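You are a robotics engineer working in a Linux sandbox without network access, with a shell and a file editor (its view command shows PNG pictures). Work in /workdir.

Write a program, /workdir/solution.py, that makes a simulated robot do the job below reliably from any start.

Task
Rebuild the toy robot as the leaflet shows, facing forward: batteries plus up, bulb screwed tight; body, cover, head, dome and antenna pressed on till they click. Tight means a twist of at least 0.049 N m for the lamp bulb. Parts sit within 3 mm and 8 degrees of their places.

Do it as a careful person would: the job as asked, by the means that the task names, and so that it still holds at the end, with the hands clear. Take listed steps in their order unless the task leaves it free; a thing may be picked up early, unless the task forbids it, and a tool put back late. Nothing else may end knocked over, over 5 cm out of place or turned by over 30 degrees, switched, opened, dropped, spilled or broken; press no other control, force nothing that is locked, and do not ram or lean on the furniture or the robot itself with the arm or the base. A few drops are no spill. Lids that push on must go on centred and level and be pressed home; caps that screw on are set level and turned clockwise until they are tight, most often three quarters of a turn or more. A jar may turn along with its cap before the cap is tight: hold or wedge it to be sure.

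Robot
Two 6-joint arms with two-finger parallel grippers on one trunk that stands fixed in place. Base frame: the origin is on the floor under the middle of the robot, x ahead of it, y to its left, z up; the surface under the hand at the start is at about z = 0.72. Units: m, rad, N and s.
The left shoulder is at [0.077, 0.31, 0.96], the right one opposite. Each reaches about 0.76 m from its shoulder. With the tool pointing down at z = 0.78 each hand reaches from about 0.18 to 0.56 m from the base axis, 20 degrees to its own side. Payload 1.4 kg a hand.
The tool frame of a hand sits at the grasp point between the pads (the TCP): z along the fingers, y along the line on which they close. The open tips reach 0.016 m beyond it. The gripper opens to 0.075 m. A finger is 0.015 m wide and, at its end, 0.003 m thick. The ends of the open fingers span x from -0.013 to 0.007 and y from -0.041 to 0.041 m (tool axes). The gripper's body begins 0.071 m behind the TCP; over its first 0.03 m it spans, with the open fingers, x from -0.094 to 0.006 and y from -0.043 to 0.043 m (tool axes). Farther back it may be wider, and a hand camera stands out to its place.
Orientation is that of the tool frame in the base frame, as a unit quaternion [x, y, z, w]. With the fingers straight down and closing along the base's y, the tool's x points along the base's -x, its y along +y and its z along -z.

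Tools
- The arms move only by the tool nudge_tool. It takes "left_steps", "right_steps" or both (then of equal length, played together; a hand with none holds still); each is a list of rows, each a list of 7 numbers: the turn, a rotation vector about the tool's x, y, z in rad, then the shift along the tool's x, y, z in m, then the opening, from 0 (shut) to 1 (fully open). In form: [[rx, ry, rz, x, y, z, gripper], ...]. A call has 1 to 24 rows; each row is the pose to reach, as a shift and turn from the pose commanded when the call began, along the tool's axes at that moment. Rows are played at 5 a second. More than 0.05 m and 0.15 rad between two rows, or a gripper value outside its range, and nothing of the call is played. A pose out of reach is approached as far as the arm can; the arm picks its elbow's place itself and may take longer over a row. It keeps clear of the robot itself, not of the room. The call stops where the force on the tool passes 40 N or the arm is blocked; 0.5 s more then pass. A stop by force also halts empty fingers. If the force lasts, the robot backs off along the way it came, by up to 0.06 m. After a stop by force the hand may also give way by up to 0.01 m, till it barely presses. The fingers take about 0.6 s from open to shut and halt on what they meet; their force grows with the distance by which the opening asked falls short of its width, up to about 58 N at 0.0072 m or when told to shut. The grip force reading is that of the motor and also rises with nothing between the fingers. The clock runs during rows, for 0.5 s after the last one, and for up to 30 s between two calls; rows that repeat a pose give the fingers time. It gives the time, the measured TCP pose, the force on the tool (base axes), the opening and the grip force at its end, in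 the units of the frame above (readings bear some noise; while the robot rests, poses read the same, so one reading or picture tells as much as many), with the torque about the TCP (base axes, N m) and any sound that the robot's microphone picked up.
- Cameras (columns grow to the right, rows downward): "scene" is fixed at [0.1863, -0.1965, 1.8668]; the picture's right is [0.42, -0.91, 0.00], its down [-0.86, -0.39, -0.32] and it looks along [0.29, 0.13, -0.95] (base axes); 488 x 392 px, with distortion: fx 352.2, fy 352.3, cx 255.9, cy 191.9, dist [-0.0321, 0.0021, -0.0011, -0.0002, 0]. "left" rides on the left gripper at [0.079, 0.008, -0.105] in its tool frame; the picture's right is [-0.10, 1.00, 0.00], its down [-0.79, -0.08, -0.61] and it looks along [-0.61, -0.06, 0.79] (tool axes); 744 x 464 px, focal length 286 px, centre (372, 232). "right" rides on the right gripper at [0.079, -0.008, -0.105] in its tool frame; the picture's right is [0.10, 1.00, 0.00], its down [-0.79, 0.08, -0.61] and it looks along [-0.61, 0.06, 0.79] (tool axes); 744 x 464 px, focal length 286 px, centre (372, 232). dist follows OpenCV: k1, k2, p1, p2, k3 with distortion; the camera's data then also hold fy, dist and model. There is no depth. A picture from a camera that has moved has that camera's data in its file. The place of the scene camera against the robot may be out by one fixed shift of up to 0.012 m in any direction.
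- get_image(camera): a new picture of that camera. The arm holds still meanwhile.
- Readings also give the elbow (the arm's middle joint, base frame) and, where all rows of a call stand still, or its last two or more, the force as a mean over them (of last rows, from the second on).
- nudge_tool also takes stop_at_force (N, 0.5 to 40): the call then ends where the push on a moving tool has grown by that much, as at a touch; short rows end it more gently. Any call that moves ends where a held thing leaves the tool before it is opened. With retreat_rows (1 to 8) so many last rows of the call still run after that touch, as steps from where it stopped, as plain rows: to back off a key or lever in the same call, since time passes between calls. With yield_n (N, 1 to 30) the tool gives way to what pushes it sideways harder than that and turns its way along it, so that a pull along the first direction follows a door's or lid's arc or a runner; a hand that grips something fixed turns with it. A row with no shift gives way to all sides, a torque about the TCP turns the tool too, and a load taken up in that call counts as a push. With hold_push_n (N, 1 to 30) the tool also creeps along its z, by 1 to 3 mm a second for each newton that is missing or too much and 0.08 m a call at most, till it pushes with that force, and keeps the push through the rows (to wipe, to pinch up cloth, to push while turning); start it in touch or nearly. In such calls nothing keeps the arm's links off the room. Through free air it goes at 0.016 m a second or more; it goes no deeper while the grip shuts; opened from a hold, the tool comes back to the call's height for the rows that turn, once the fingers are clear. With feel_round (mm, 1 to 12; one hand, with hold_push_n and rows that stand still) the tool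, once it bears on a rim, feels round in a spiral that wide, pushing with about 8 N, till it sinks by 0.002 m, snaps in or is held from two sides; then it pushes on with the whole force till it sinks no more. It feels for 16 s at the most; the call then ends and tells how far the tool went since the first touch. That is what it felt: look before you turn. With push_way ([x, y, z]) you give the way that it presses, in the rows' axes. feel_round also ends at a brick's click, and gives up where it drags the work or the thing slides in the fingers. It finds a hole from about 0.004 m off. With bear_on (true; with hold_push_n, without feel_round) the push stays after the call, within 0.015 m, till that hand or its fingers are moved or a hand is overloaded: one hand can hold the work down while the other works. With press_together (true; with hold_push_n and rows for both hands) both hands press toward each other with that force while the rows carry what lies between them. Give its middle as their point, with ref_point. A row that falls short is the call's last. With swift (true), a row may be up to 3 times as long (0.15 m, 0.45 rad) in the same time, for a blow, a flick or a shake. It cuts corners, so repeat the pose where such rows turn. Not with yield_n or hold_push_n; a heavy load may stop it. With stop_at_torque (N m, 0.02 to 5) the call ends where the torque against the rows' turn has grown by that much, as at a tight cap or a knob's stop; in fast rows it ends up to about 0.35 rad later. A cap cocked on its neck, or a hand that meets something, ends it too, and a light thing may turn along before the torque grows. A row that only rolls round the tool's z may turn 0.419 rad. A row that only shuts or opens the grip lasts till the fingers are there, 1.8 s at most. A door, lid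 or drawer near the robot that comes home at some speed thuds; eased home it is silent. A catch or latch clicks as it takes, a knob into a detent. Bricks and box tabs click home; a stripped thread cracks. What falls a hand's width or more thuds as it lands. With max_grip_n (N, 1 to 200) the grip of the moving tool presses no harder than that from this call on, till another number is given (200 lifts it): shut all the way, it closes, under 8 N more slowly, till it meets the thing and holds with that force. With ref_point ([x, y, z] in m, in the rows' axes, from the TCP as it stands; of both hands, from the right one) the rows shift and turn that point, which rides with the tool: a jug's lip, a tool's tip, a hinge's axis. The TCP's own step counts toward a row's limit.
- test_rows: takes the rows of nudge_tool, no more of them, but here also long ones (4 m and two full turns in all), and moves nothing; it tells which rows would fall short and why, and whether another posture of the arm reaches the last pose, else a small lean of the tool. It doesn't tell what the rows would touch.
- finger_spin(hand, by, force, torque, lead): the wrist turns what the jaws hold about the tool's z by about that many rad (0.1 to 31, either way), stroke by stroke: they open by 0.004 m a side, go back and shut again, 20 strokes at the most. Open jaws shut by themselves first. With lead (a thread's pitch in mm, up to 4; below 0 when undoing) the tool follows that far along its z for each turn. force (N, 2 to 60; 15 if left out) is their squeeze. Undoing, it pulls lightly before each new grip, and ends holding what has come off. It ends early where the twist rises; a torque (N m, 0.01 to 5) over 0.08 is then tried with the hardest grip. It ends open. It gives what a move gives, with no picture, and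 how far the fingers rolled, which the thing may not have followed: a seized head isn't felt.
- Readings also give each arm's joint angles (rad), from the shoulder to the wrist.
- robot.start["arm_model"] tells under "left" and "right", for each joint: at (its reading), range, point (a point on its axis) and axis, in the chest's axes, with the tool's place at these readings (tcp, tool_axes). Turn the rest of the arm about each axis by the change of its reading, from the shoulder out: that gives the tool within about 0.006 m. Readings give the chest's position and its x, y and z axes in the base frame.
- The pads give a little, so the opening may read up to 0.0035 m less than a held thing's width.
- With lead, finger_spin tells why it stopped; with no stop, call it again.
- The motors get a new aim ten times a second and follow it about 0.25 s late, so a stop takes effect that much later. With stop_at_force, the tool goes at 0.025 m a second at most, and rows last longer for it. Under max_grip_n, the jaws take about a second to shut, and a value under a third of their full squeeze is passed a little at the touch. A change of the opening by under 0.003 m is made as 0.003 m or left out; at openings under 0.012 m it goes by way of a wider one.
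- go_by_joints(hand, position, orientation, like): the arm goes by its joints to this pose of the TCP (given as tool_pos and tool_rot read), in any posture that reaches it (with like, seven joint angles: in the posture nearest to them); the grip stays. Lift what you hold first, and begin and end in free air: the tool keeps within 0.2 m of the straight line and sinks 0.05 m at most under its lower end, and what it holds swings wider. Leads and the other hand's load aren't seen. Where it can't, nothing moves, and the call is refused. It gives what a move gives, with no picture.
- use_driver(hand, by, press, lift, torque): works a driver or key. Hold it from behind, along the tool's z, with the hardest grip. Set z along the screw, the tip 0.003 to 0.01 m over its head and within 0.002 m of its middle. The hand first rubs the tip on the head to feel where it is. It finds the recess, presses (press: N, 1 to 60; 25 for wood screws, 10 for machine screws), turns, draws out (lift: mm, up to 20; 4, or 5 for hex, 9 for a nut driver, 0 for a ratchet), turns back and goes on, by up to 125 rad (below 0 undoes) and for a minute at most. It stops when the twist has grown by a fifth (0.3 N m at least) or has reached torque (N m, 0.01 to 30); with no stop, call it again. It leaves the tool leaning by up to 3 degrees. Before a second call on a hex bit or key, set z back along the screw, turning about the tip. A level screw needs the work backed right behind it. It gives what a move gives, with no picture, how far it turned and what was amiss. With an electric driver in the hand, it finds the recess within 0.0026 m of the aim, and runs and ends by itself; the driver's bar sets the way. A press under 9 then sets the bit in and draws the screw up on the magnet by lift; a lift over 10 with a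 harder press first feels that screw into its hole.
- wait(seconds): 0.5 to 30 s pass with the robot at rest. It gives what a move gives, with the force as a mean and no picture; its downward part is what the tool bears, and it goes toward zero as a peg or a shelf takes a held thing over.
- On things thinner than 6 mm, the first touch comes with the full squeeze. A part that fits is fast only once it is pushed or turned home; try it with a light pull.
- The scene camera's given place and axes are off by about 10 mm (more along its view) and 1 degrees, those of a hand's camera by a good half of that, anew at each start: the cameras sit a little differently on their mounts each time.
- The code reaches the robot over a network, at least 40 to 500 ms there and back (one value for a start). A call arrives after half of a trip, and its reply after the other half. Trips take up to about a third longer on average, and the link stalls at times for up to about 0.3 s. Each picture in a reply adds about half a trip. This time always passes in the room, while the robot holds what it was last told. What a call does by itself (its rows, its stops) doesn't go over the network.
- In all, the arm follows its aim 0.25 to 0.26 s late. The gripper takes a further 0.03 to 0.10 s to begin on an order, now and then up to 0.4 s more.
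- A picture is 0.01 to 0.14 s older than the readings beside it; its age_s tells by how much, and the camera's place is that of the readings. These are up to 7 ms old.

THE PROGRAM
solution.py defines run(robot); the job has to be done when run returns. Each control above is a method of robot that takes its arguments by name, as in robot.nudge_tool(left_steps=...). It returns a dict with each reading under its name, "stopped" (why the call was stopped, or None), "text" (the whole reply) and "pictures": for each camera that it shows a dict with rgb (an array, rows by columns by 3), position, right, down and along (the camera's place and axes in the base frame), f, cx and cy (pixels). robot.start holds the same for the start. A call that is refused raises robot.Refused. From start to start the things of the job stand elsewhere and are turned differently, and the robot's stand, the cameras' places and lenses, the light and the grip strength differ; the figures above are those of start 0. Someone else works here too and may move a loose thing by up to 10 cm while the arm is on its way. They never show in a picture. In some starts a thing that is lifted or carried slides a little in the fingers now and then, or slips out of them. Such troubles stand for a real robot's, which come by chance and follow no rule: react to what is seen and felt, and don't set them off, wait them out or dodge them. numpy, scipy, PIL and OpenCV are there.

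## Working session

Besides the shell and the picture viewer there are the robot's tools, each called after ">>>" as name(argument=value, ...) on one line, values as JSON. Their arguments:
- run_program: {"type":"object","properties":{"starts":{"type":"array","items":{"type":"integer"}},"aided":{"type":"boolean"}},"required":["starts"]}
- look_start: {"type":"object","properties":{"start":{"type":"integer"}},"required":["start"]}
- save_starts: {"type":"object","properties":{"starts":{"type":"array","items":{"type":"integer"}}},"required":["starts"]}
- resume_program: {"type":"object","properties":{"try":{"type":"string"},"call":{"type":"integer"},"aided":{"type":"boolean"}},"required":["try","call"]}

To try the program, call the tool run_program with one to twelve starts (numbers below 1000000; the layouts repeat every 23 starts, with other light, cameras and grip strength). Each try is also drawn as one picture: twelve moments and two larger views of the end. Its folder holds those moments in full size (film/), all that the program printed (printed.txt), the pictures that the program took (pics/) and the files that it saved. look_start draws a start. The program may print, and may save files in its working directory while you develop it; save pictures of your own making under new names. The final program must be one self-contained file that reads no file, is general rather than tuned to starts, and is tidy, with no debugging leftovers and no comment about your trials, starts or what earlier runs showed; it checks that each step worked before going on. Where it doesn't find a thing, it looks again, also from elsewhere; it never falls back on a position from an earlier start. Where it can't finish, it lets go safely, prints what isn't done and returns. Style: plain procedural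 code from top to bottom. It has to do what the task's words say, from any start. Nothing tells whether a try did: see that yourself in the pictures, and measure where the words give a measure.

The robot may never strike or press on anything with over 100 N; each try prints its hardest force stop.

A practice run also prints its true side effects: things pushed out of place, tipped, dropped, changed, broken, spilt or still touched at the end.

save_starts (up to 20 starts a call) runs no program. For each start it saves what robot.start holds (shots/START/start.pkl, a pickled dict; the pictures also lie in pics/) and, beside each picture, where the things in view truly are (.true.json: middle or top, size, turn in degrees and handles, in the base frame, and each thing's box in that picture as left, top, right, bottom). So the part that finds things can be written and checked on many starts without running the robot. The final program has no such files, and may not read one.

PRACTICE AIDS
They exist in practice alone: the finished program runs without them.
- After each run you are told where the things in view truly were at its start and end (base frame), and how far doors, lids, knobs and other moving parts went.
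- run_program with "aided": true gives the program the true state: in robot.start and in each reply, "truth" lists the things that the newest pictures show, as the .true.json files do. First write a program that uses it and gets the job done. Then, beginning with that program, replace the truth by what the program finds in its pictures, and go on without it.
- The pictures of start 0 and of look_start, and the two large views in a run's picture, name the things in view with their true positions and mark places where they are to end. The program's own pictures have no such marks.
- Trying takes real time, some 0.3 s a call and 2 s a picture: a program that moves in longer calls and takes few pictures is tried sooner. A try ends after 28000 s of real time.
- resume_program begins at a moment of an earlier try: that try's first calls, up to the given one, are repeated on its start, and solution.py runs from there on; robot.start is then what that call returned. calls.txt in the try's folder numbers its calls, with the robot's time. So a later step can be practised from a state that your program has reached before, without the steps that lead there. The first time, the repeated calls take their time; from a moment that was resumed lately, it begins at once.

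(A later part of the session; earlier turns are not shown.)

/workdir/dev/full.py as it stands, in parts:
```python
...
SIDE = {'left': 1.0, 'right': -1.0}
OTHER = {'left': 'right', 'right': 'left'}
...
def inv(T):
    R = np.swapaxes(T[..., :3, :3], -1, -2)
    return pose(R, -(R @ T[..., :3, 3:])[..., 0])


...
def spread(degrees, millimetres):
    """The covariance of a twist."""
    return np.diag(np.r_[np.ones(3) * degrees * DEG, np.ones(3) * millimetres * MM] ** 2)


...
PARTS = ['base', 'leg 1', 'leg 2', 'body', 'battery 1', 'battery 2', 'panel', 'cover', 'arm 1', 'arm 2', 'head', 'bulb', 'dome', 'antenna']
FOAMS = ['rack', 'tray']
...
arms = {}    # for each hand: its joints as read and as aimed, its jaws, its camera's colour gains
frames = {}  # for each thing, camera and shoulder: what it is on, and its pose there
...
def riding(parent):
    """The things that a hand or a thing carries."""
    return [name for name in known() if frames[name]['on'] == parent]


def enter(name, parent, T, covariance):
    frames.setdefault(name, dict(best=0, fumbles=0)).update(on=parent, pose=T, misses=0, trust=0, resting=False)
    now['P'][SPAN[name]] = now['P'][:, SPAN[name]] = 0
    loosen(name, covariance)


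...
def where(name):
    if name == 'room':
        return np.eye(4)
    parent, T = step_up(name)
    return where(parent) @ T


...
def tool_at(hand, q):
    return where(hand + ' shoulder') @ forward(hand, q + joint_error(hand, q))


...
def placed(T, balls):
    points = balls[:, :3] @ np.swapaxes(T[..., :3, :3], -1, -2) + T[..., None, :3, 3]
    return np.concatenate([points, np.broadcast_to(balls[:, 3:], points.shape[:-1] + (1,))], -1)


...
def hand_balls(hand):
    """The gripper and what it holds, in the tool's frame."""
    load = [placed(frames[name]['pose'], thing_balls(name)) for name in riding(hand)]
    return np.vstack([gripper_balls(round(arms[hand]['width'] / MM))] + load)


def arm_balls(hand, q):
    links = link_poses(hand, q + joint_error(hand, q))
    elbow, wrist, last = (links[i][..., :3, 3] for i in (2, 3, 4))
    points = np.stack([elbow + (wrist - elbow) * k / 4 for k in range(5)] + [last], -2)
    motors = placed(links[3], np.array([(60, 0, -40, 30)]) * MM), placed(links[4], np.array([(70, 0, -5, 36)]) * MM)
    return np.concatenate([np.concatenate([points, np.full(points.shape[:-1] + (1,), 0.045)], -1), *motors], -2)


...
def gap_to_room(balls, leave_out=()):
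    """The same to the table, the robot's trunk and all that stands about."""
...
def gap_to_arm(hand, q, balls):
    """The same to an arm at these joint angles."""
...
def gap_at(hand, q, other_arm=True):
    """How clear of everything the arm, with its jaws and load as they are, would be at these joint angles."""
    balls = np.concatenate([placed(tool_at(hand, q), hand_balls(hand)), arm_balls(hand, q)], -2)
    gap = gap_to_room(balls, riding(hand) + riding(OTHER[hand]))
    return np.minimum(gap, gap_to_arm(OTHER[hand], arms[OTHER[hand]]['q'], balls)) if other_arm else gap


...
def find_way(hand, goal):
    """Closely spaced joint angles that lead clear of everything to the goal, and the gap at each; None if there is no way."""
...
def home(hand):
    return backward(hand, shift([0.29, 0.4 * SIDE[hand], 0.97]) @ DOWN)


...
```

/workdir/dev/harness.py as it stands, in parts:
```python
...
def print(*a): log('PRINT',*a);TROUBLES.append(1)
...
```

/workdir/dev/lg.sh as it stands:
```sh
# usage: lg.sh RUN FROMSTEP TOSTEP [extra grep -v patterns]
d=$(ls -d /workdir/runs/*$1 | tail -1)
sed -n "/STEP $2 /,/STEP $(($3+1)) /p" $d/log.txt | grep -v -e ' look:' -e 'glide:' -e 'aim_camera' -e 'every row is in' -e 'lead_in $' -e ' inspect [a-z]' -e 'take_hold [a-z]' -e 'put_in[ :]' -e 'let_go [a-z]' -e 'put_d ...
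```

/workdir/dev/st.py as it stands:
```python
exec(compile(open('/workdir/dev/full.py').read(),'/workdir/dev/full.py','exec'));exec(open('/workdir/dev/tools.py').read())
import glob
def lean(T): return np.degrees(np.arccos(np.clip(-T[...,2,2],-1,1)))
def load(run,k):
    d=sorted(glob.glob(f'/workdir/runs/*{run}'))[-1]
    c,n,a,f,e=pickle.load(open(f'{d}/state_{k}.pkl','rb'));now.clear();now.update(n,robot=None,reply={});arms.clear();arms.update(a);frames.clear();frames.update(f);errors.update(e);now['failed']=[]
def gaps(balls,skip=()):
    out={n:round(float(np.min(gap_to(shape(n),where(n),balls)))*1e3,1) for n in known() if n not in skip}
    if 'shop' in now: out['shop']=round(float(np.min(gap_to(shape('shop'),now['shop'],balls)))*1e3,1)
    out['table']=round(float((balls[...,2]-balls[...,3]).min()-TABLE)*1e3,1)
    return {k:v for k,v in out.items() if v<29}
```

View /workdir/tmp/m.png

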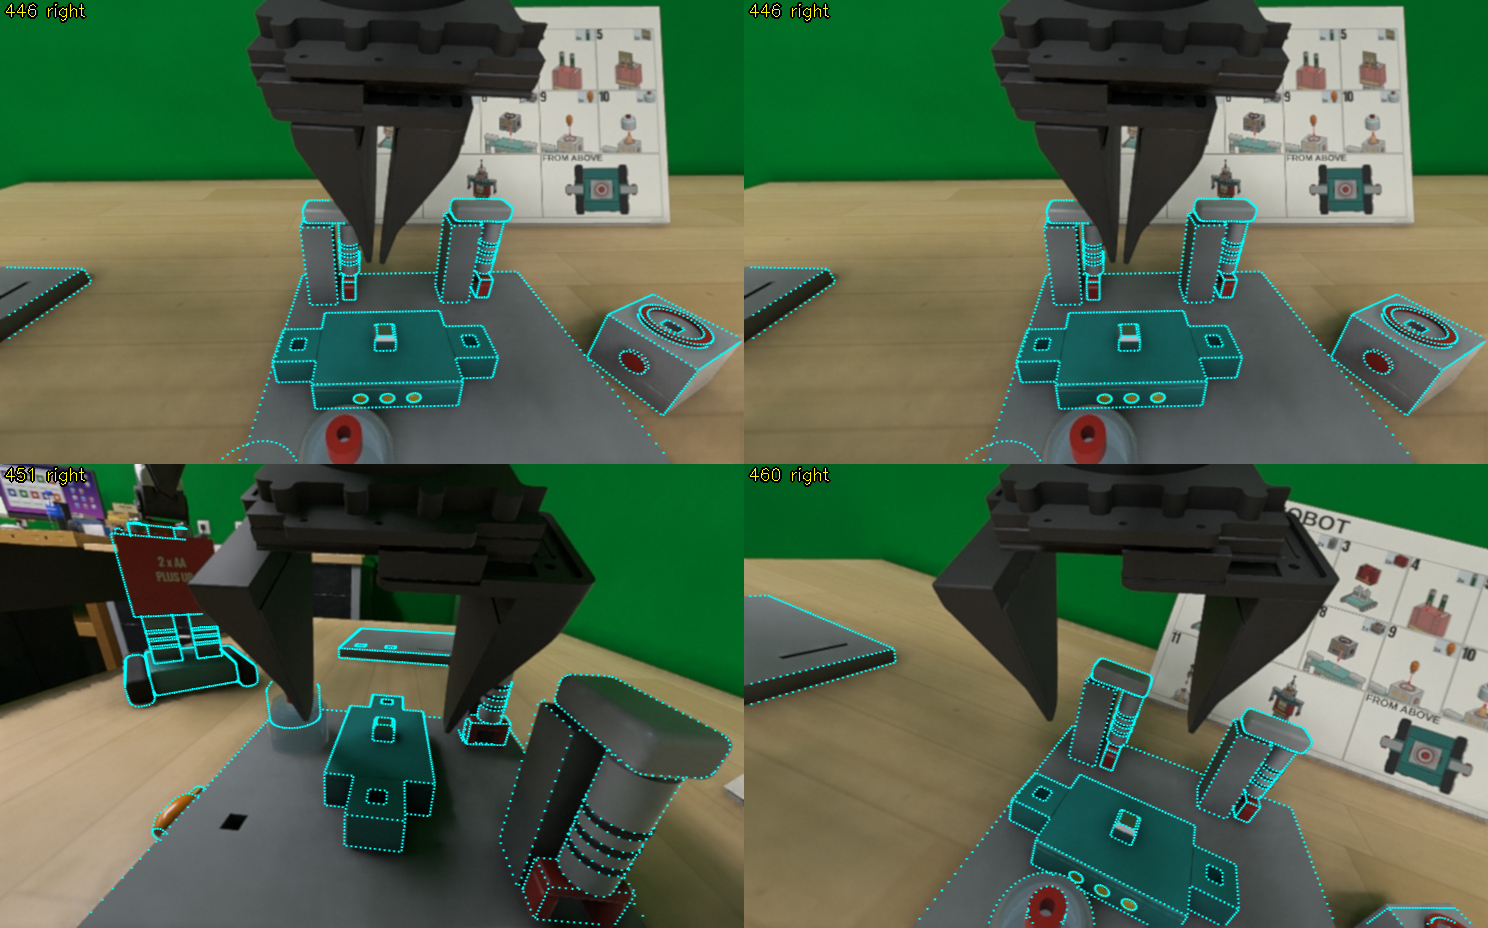

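```bash
cd /workdir && cat >> dev/st.py <<'EOF'
def load_at(run,k,call,held=None):
    """state at the start of step k, with arms and things as they were at the last picture before call"""
    load(run,k);d=sorted(glob.glob(f'/workdir/runs/*{run}'))[-1];REC,SNAP=pickle.load(open(d+'/rec.pkl','rb'))
    r=[r for r in REC if r[0]==call+1][0];c=max(k for k in SNAP if k<=call);W=SNAP[c][2]
    for h in SIDE: arms[h].update(aim=r[4][h][0],q=r[4][h][1],width=SNAP[c][3][h],opening=SNAP[c][3][h])
    for n in FOAMS+PARTS:
        if n in W:
            if n not in frames: enter(n,'room',W[n],spread(1,1))
            if held and n==held[0]: frames[n].update(on=held[1],pose=inv(W[held[1]])@W[n],width=arms[held[1]]['width'])
            else: frames[n]['pose']=inv(where(frames[n]['on']))@W[n]
def why(h,q):
    b=np.concatenate([placed(tool_at(h,q),hand_balls(h)),arm_balls(h,q)],-2);x,z=b[:,0]-b[:,3],b[:,2]-b[:,3]
    return np.round(tool_at(h,q)[:3,3],3),gaps(b,riding(h)),'all %.1f'%(gap_to_room(b,riding(h))*1e3),'arm %.1f'%(gap_to_arm(OTHER[h],arms[OTHER[h]]['q'],b)*1e3)
EOF
cat > tmp/a.py <<'EOF'
exec(open('/workdir/dev/st.py').read())
load_at('019_start12',2,155,('leg 1','left'))
for h in SIDE: print(h,np.round(arms[h]['q'],2),why(h,arms[h]['q']))
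print(find_way('right',home('right')) is None,why('right',home('right')))
q=np.linspace(arms['right']['q'],home('right'),12);print(np.round(gap_at('right',q)*1e3))
EOF
export OMP_NUM_THREADS=1 OPENBLAS_NUM_THREADS=1; python tmp/a.py; W=200 bash dev/lg.sh 019_start20 3 3 bring | grep -v -e locate -e recover -e make_way | sed -n '1,30p' | grep -B4 -A2 'clear way'; W=200 bash dev/lg.sh 019_start21 3 3 bring | grep -v -e locate -e recover -e make_way | grep -B4 -A2 'clear way'
```

```text
left [-0.82  0.65  1.46  0.97 -0.02 -1.57] (array([ 0.33, -0.03,  0.85]), {'base': 12.5}, 'all 12.5', 'arm 3.5')
right [ 0.5   0.06  2.49  0.57 -0.02  1.92] (array([ 0.25, -0.13,  0.82]), {}, 'all 25.4', 'arm 3.5')
True (array([ 0.3 , -0.41,  0.97]), {}, 'all 30.0', 'arm 30.0')
[  4.  -7. -10.  -8.  11.  30.  30.  30.  30.  30.  30.  30.]
[260] check_hold body 0.92 moved [0.3 0.7 0.1 0.4 -0.1 0.7] w69.7 est [317, -329, 783] y19 t90 true [326, -327, 782] y-3 t90
[264] let_go: est [317, -330, 760] y17 t90 true [326, -327, 782] y-3 t90
[269] inspect: body True doubt 2.5 rivals 0 est [318, -328, 759] y79 t90 true [326, -328, 759] y50 t90
[269] plan: body cost 1.3 right w53 lean 60>30 last True to [ 0.32 -0.04  0.8 ] pad [32.  0. 36.]
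[270] PRINT Trouble: the right arm has no clear way.
[273] inspect: body True doubt 2.5 rivals 0 est [317, -328, 759] y106 t90 true [326, -328, 759] y50 t90
[273] plan: body cost 2.3 right w53 lean 60>30 last True to [ 0.32 -0.04  0.8 ] pad [32.  0. 36.]
[273] PRINT Trouble: the right arm has no clear way.
[276] inspect: body True doubt 2.5 rivals 0 est [317, -328, 759] y130 t90 true [326, -328, 759] y50 t90
[276] plan: body cost 2.6 right w53 lean 45>45 last True to [ 0.32 -0.04  0.8 ] pad [32.  0. 36.]
```

```bash
cd /workdir && cat > tmp/a.py <<'EOF'
import cv2,json,numpy as np
im=cv2.imread('start0/pics/000_scene.png');J=json.load(open('start0/pics/000_scene.json'));print(J)
f=sorted(__import__('glob').glob('runs/019_start7/film/*'));print(f[:14])
im=cv2.imread(f[6]);z=2.5;im=cv2.resize(im,None,fx=z,fy=z,interpolation=cv2.INTER_CUBIC);im=cv2.convertScaleAbs(im,alpha=1.7)
R=np.array([J['right'],J['down'],J['along']]);p=np.array(J['position'])
def pr(P):
    c=R@(np.array(P)-p);return tuple(int(v*z) for v in (J['cx']+J['f']*c[0]/c[2],J['cy']+J['f']*c[1]/c[2]))
for x,h,col in ((0.14,0.89,(0,0,255)),(0.10,0.89,(0,255,0)),(0.2,0.72,(255,0,0))):
    cv2.line(im,pr((x,-0.5,h)),pr((x,0.5,h)),col,1)
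for s in (1,-1): cv2.circle(im,pr((0.06,0.3*s,0.89)),4,(0,255,255),-1)
cv2.imwrite('tmp/m.png',im[300:,:900])
EOF
python tmp/a.py
```

```text
{'position': [0.1863, -0.1965, 1.8668], 'right': [0.4158, -0.9095, 0.0], 'down': [-0.8615, -0.3938, -0.3205], 'along': [0.2915, 0.1333, -0.9472], 'f': 352.2, 'cx': 255.9, 'cy': 191.9, 'fy': 352.3, 'dist': [-0.0321, 0.0021, -0.0011, -0.0002, 0], 'model': 'radial', 'age_s': 0.048}
['runs/019_start7/film/00_0s.png', 'runs/019_start7/film/01_40s.png', 'runs/019_start7/film/02_68s.png', 'runs/019_start7/film/03_102s.png', 'runs/019_start7/film/04_151s.png', 'runs/019_start7/film/05_194s.png', 'runs/019_start7/film/06_269s.png', 'runs/019_start7/film/07_337s.png', 'runs/019_start7/film/08_477s.png', 'runs/019_start7/film/09_673s.png', 'runs/019_start7/film/10_749s.png', 'runs/019_start7/film/11_881s.png']
```

View /workdir/tmp/m.png

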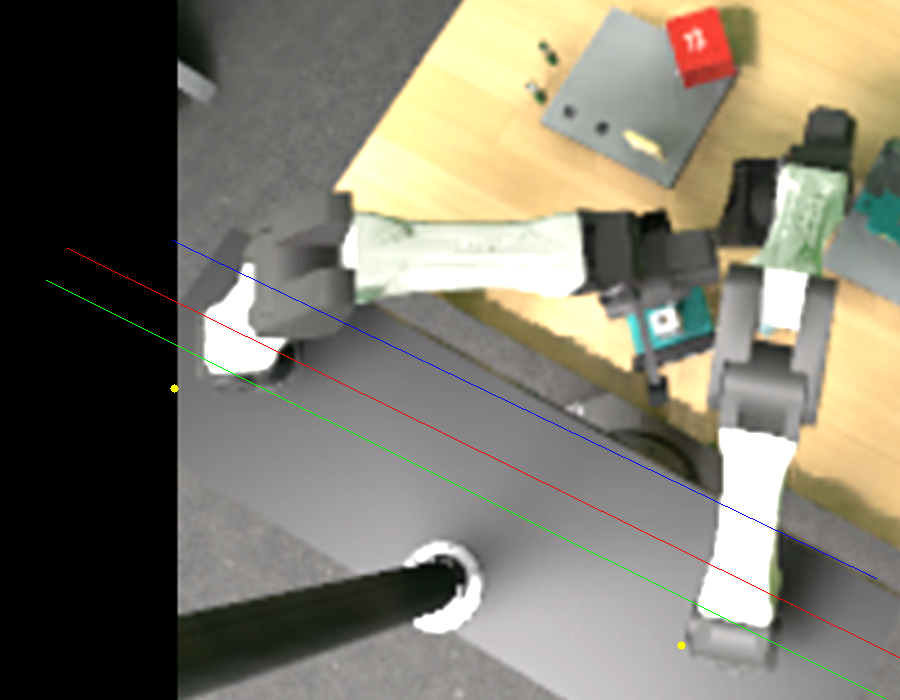

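```bash
cd /workdir && W=140 bash dev/lg.sh 019_start20 6 6 | grep -v -e locate -e recover -e make_way | sed -n '2,52p';  sed -n '/STEP 2 /,/STEP 3 /p' runs/019_start8/log.txt | grep -v -e 'every row' -e aim_camera -e 'look: . *$' | sed -n '1,40p' | cut -c1-170 | grep -v 'look: l tray=0.[89][0-9] *$' | awk 'NR<12 || /adopt|PRINT|inspect:/'
```

```text
[438] inspect: panel True doubt 2.0 rivals 0 est [483, 119, 764] y-90 t3 true [491, 111, 754] y-90 t0
[438] plan: panel cost 0.3 left w4 lean 3>0 last True to [ 0.3  -0.03  0.84] pad [-1.  0. 54.]
[443] bring 1 [-1.5 -0.2 -0.3 0.7 -5.8 -7.4] > [-0.3 -0.2 -0.1 1.0 -2.4 1.8]
[445] take_hold: width 3.5/4.0 force 26.2 off [0.0 -0.1 0.0 -1.2 -0.0 0.5]
[447] check_hold panel 0.75 moved [-1.0 2.3 -0.2 1.3 0.8 2.0] w3.5 est [484, 116, 792] y-89 t4 true [490, 111, 784] y-90 t0
[447] plan: panel cost 0.3 left w4 lean 2>2 last True to [ 0.3  -0.03  0.84] pad [-1. -1. 57.]
[448] TEXT test_rows left hand would fall short: row 17, 18, 19, 20 (row 17: the arm would meet the other arm; short by 0.019 m and 0.07 rad
[453] check_hold panel 0.64 moved [0.8 -1.7 0.1 -0.9 -0.1 0.2] w3.5 est [304, -25, 910] y-134 t2 true [307, -24, 903] y-134 t4
[457] off [-1.3 -3.5 1.6 5.5 -2.1 49.9] doubt 0.56
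[459] bring 2 [1.7 -3.4 -1.6 5.8 1.8 1.6] > [0.2 -0.8 0.0 -0.3 0.1 -0.4]
[461] off [-0.5 -0.8 0.1 0.5 0.9 51.7] doubt 0.46
[465] bring 4 [0.2 -0.9 -0.1 -0.1 0.7 -2.0] > [0.2 -1.1 0.3 -0.4 -0.1 -1.7]
[466] dip: 9.9 z 869.8 F[0.7, -1.5, 2.2]
[468] off [-1.2 -0.8 -0.3 0.5 -0.1 47.5] doubt 0.43
[469] press: 3.0 at [303.7 -27.3 869.3] lean 1.5 F[-1.1, 1.1, 4.2]
[472] off [-1.2 -0.7 -0.3 0.6 -0.1 47.7] doubt 0.42
[473] dip: -2.0 z 871.9 F[1.5, -1.2, -0.3]
[477] bring 4 [-0.1 -1.3 0.2 0.0 -0.2 0.4] > [-0.1 -1.2 0.2 -0.1 -0.3 0.1]
[478] dip: 8.1 z 869.8 F[2.1, -3.4, 3.9]
[480] off [-1.4 -0.9 -0.3 0.4 -0.2 47.5] doubt 0.41
[481] press: 3.0 at [303.7 -27.1 869.3] lean 1.7 F[0.4, 1.9, 4.2]
[484] off [-1.4 -0.9 -0.3 0.5 -0.2 47.6] doubt 0.40
[485] dip: -2.1 z 873.6 F[2.0, -3.3, 0.5]
[489] bring 4 [0.1 -1.4 0.2 0.5 0.3 -1.3] > [0.0 -1.4 0.2 0.3 -0.1 -1.4]
[490] dip: 9.6 z 870.1 F[-1.3, 2.1, 1.6]
[492] off [-1.5 -0.8 -0.2 0.2 -0.2 47.7] doubt 0.40
[493] press: 3.0 at [304.2 -27.3 869.5] lean 1.7 F[-0.2, 0.4, 3.6]
[496] off [-1.5 -0.9 -0.2 0.1 -0.1 47.9] doubt 0.39
[497] dip: -1.8 z 875.0 F[1.4, -3.1, 2.0]
[497] lead_in: False
[500] off [-1.0 -1.3 -0.2 0.1 -0.9 56.8] doubt 0.43
[504] off [-0.1 9.2 -2.1 -2.2 -1.1 54.8] doubt 2.20
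[507] bring 3 [-6.7 6.4 2.2 -0.4 -2.9 -3.3] > [-1.5 0.3 0.1 -0.7 0.2 -0.2]
[509] off [-0.6 0.4 0.0 2.7 1.2 49.8] doubt 2.02
[513] bring 4 [-0.7 -0.2 -0.0 1.3 2.5 -0.1] > [-1.2 0.2 -0.3 0.1 0.1 -0.4]
[514] dip: 8.6 z 864.2 F[1.3, -1.0, -1.1]
[516] off [-2.5 -6.5 0.9 15.8 -0.1 48.8] doubt 2.07
[517] press: 3.0 at [304.3 -26.3 858.3] lean 7.0 F[-2.3, 2.8, 0.0]
[520] off [-4.4 -37.1 2.9 32.1 0.5 65.5] doubt 4.81
[520] lead_in: False
[523] off [-3.2 -14.3 0.5 16.2 -0.7 39.4] doubt 12.50
[527] off [-3.7 -28.9 1.1 30.7 -0.6 49.0] doubt 3.52
[531] bring 4 [18.2 -22.8 -1.1 22.5 21.0 2.7] > [0.2 -0.6 -0.0 0.8 -1.2 -0.5]
[533] off [0.5 0.8 -0.4 -1.8 0.9 59.1] doubt 2.16
[538] bring 5 [-0.3 0.9 0.4 -1.6 -0.9 -9.4] > [-0.1 0.7 0.1 0.3 -0.3 -3.4]
[539] dip: 11.6 z 874.6 F[-0.1, -0.1, 2.7]
[541] off [0.2 1.8 -0.2 -1.2 -0.3 52.0] doubt 1.71
[541] lead_in: False
[544] off [0.7 32.8 -0.4 -34.3 -1.2 60.3] doubt 2.21
[544] PRINT Trouble: the panel does not go in.
[545] plan: panel cost 1.4 left w4 lean 23>10 last True to [ 0.3  -0.03  0.84] pad [-15.   0.  59.]
[124 206s] ======== STEP 2 ('leg', 'base', (-20, 0, 30), 0)
[124 206s] locate 
[124 206s]  inspect leg 1
[125 206s]   TEXT test_rows left hand would fall short: row 18, 19, 20 (row 18: joint 6 at its end (1 is at the shoulder); short by 0.018 m and 3.142 rad; another posture
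[128 215s]   look: l leg 1=0.90
[128 215s]  inspect: leg 1 True doubt 3.4 rivals 0 est [570, 293, 743] y39 t0 true [575, 307, 745] y40 t0
[128 215s] locate: leg 1
[128 215s] plan: leg 1 cost 0.1 left w30 lean 15>15 last True to [ 0.33 -0.03  0.75] pad [-1.  0. 27.]
[128 215s] take_hold leg 1
[132 223s]  look: l leg 1=0.05
[132 223s] PRINT Trouble: the leg is not where it was.
```

```bash
cd /workdir && sed -n '/STEP 6 /,/STEP 7 /p' runs/019_start20/log.txt | grep -e 'look:' | sed -n '5,22p' | cut -c1-130; python dev/see.py 019_start20 471:panel@5:60 472:panel@5:60 499:panel@25:90 503:panel@25:90 504:panel@25:90 520:panel@25:90
```

```text
[447 843s] look: l panel=0.75
[453 854s]  look: l panel=0.64
[456 860s]  look: r leg 1=0.61 leg 2=0.76 body=0.79 battery 1=0.49 battery 2=0.67 panel=0.72
[457 860s]  look: l base=0.71 body=0.79 battery 1=0.73 battery 2=0.65 panel=0.64
[460 866s]   look: r leg 1=0.57 leg 2=0.76 body=0.78 battery 1=0.53 battery 2=0.66 panel=0.74
[461 866s]   look: l base=0.71 body=0.77 battery 1=0.74 battery 2=0.66 panel=0.64
[467 882s]   look: r leg 1=0.59 leg 2=0.76 body=0.78 battery 1=0.58 battery 2=0.64 panel=0.71
[468 882s]   look: l base=0.71 body=0.77 battery 1=0.72 battery 2=0.64 panel=0.68
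[471 889s]   look: r leg 1=0.59 leg 2=0.75 body=0.78 battery 1=0.58 battery 2=0.62 panel=0.70
[472 889s]   look: l base=0.71 body=0.76 battery 1=0.73 battery 2=0.62 panel=0.66
[479 913s]   look: r leg 1=0.61 leg 2=0.77 body=0.79 battery 1=0.60 battery 2=0.64 panel=0.71
[480 913s]   look: l base=0.68 body=0.76 battery 1=0.77 battery 2=0.63 panel=0.67
[483 920s]   look: r leg 1=0.57 leg 2=0.75 body=0.78 battery 1=0.63 battery 2=0.62 panel=0.70
[484 920s]   look: l base=0.68 body=0.76 battery 1=0.76 battery 2=0.64 panel=0.67
[491 944s]   look: r leg 1=0.59 leg 2=0.76 body=0.79 battery 1=0.60 battery 2=0.63 panel=0.71
[492 944s]   look: l base=0.67 body=0.76 battery 1=0.74 battery 2=0.65 panel=0.67
[495 951s]   look: r leg 1=0.53 leg 2=0.76 body=0.78 battery 1=0.59 battery 2=0.63 panel=0.70
[496 951s]   look: l base=0.67 body=0.76 battery 1=0.76 battery 2=0.66 panel=0.66
```

View /workdir/tmp/m.png

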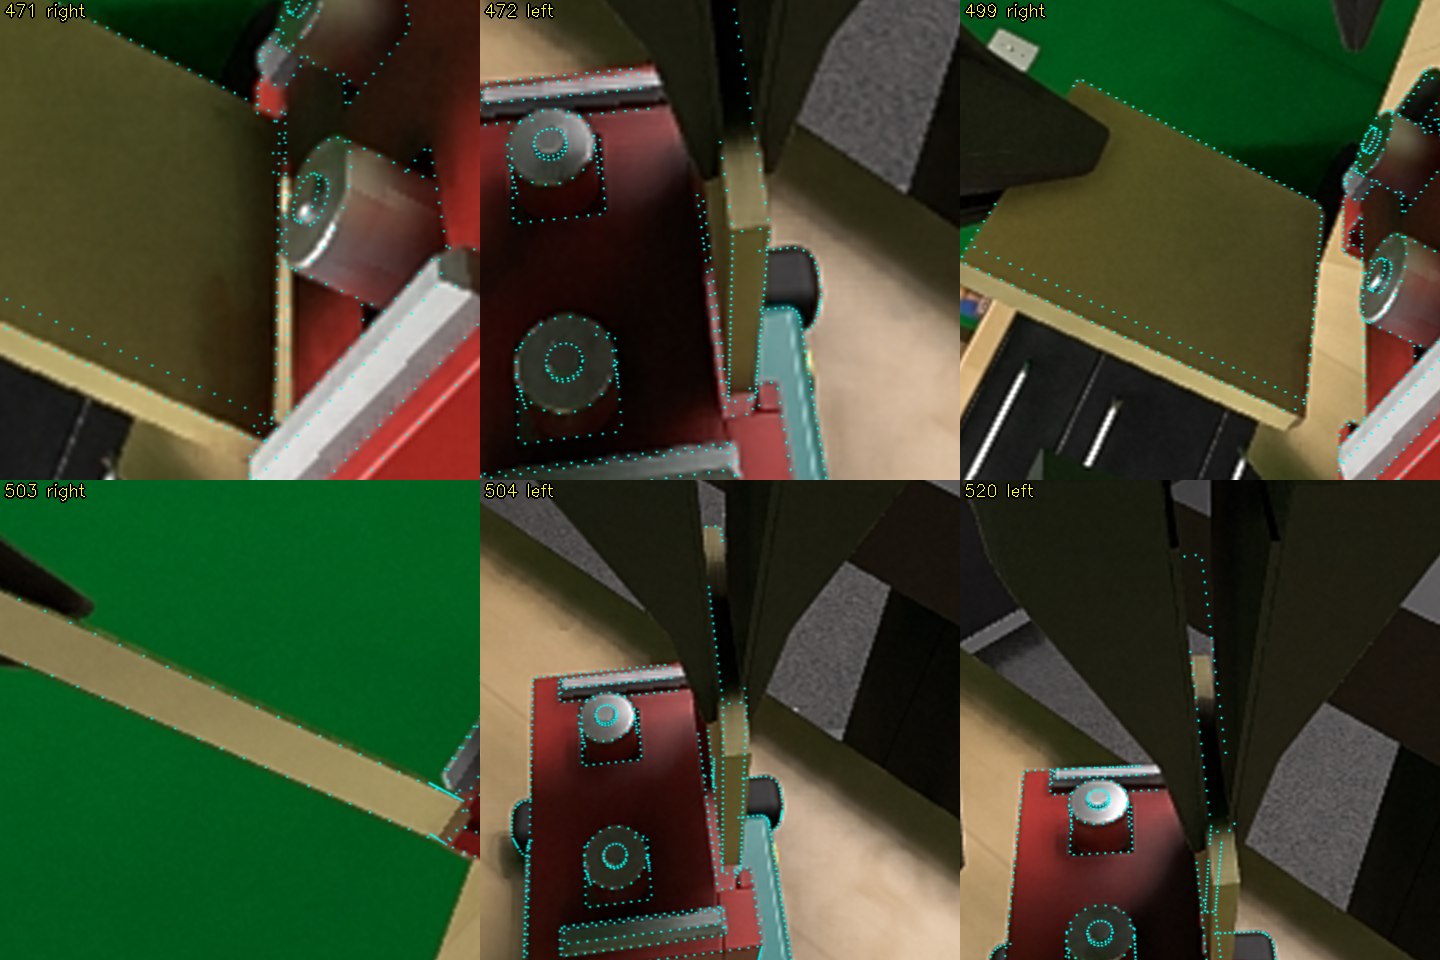

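```bash
cd /workdir && sed -n '/STEP 2 /,/STEP 3 /p' runs/019_start8/log.txt | grep -e adopt -e PRINT -e 'inspect:' | cut -c1-150; python - <<'EOF'
import pickle
REC,SNAP=pickle.load(open('/workdir/runs/019_start8/rec.pkl','rb'))
for c,n,k,r,b,w in REC:
    if n=='get_image' and 130<c<235:
        t=[(t['centre'],t.get('tilt')) for t in r.get('truth',[]) if t['name']=='robot leg' and t['centre'][0]>0.36]
        if t: print(c,k['camera'],t)
EOF
python dev/see.py 019_start8 132 135 138 141
```

```text
[128 215s]  inspect: leg 1 True doubt 3.4 rivals 0 est [570, 293, 743] y39 t0 true [575, 307, 745] y40 t0
[132 223s] PRINT Trouble: the leg is not where it was.
[222 352s] PRINT Trouble: no leg is to be seen.
[258 408s]  adopt: leg 1 q0.85 rivals 0 est [528, 376, 745] y35 t0 true [532, 389, 745] y37 t0
[261 415s]  inspect: leg 1 True doubt 2.1 rivals 0 est [530, 376, 744] y35 t0 true [532, 389, 745] y37 t0
132 left [([0.532, 0.389, 0.745], 0)]
135 left [([0.532, 0.389, 0.745], 0)]
138 left [([0.532, 0.389, 0.745], 0)]
141 left [([0.532, 0.389, 0.745], 0)]
144 left [([0.532, 0.389, 0.745], 0)]
147 left [([0.532, 0.389, 0.745], 0)]
150 left [([0.532, 0.389, 0.745], 0)]
153 left [([0.532, 0.389, 0.745], 0)]
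156 left [([0.532, 0.389, 0.745], 0)]
159 left [([0.532, 0.389, 0.745], 0)]
162 left [([0.532, 0.389, 0.745], 0)]
165 left [([0.532, 0.389, 0.745], 0)]
168 left [([0.532, 0.389, 0.745], 0)]
171 left [([0.532, 0.389, 0.745], 0)]
174 right [([0.532, 0.389, 0.745], 0)]
177 right [([0.532, 0.389, 0.745], 0)]
180 right [([0.532, 0.389, 0.745], 0)]
185 right [([0.532, 0.389, 0.745], 0)]
188 right [([0.532, 0.389, 0.745], 0)]
191 right [([0.532, 0.389, 0.745], 0)]
194 right [([0.532, 0.389, 0.745], 0)]
197 right [([0.532, 0.389, 0.745], 0)]
201 right [([0.532, 0.389, 0.745], 0)]
204 right [([0.532, 0.389, 0.745], 0)]
207 right [([0.532, 0.389, 0.745], 0)]
210 right [([0.532, 0.389, 0.745], 0)]
213 right [([0.532, 0.389, 0.745], 0)]
216 right [([0.532, 0.389, 0.745], 0)]
219 right [([0.532, 0.389, 0.745], 0)]
222 right [([0.532, 0.389, 0.745], 0)]
225 left [([0.532, 0.389, 0.745], 0)]
228 left [([0.532, 0.389, 0.745], 0)]
231 left [([0.532, 0.389, 0.745], 0)]
234 left [([0.532, 0.389, 0.745], 0)]
```

View /workdir/tmp/m.png

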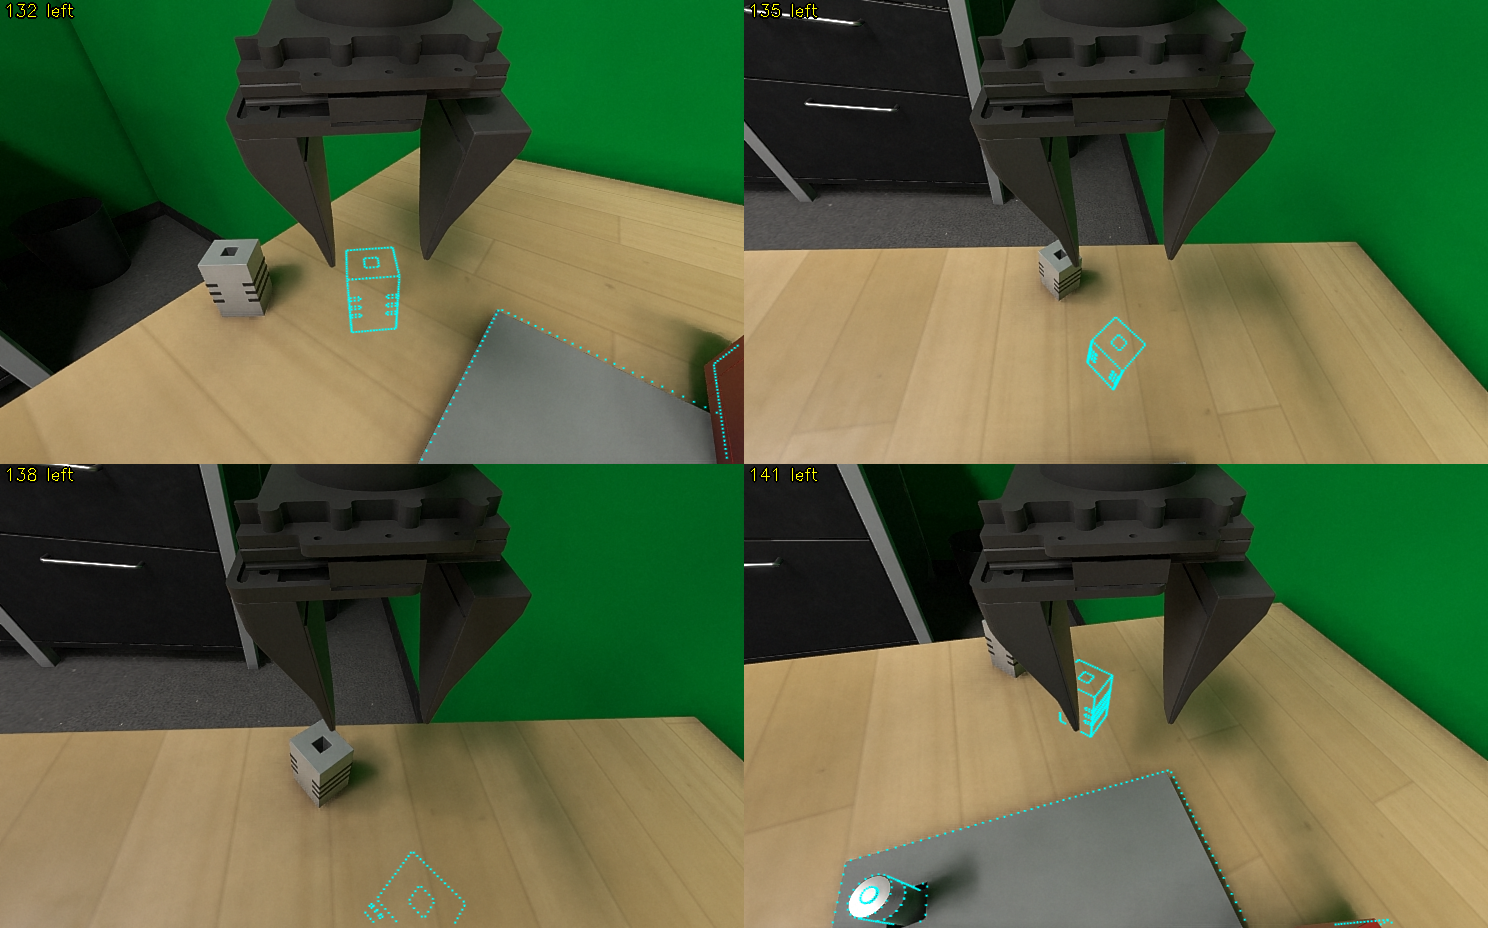

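```bash
cd /workdir && wc -l src/*
```

```text
   174 src/a_geometry.py
   188 src/b_shapes.py
   202 src/c_vision.py
   171 src/d_world.py
   143 src/e_room.py
   195 src/f_motion.py
   368 src/g_sight.py
   232 src/h_plan.py
   391 src/i_skills.py
   197 src/j_run.py
  2261 total
```

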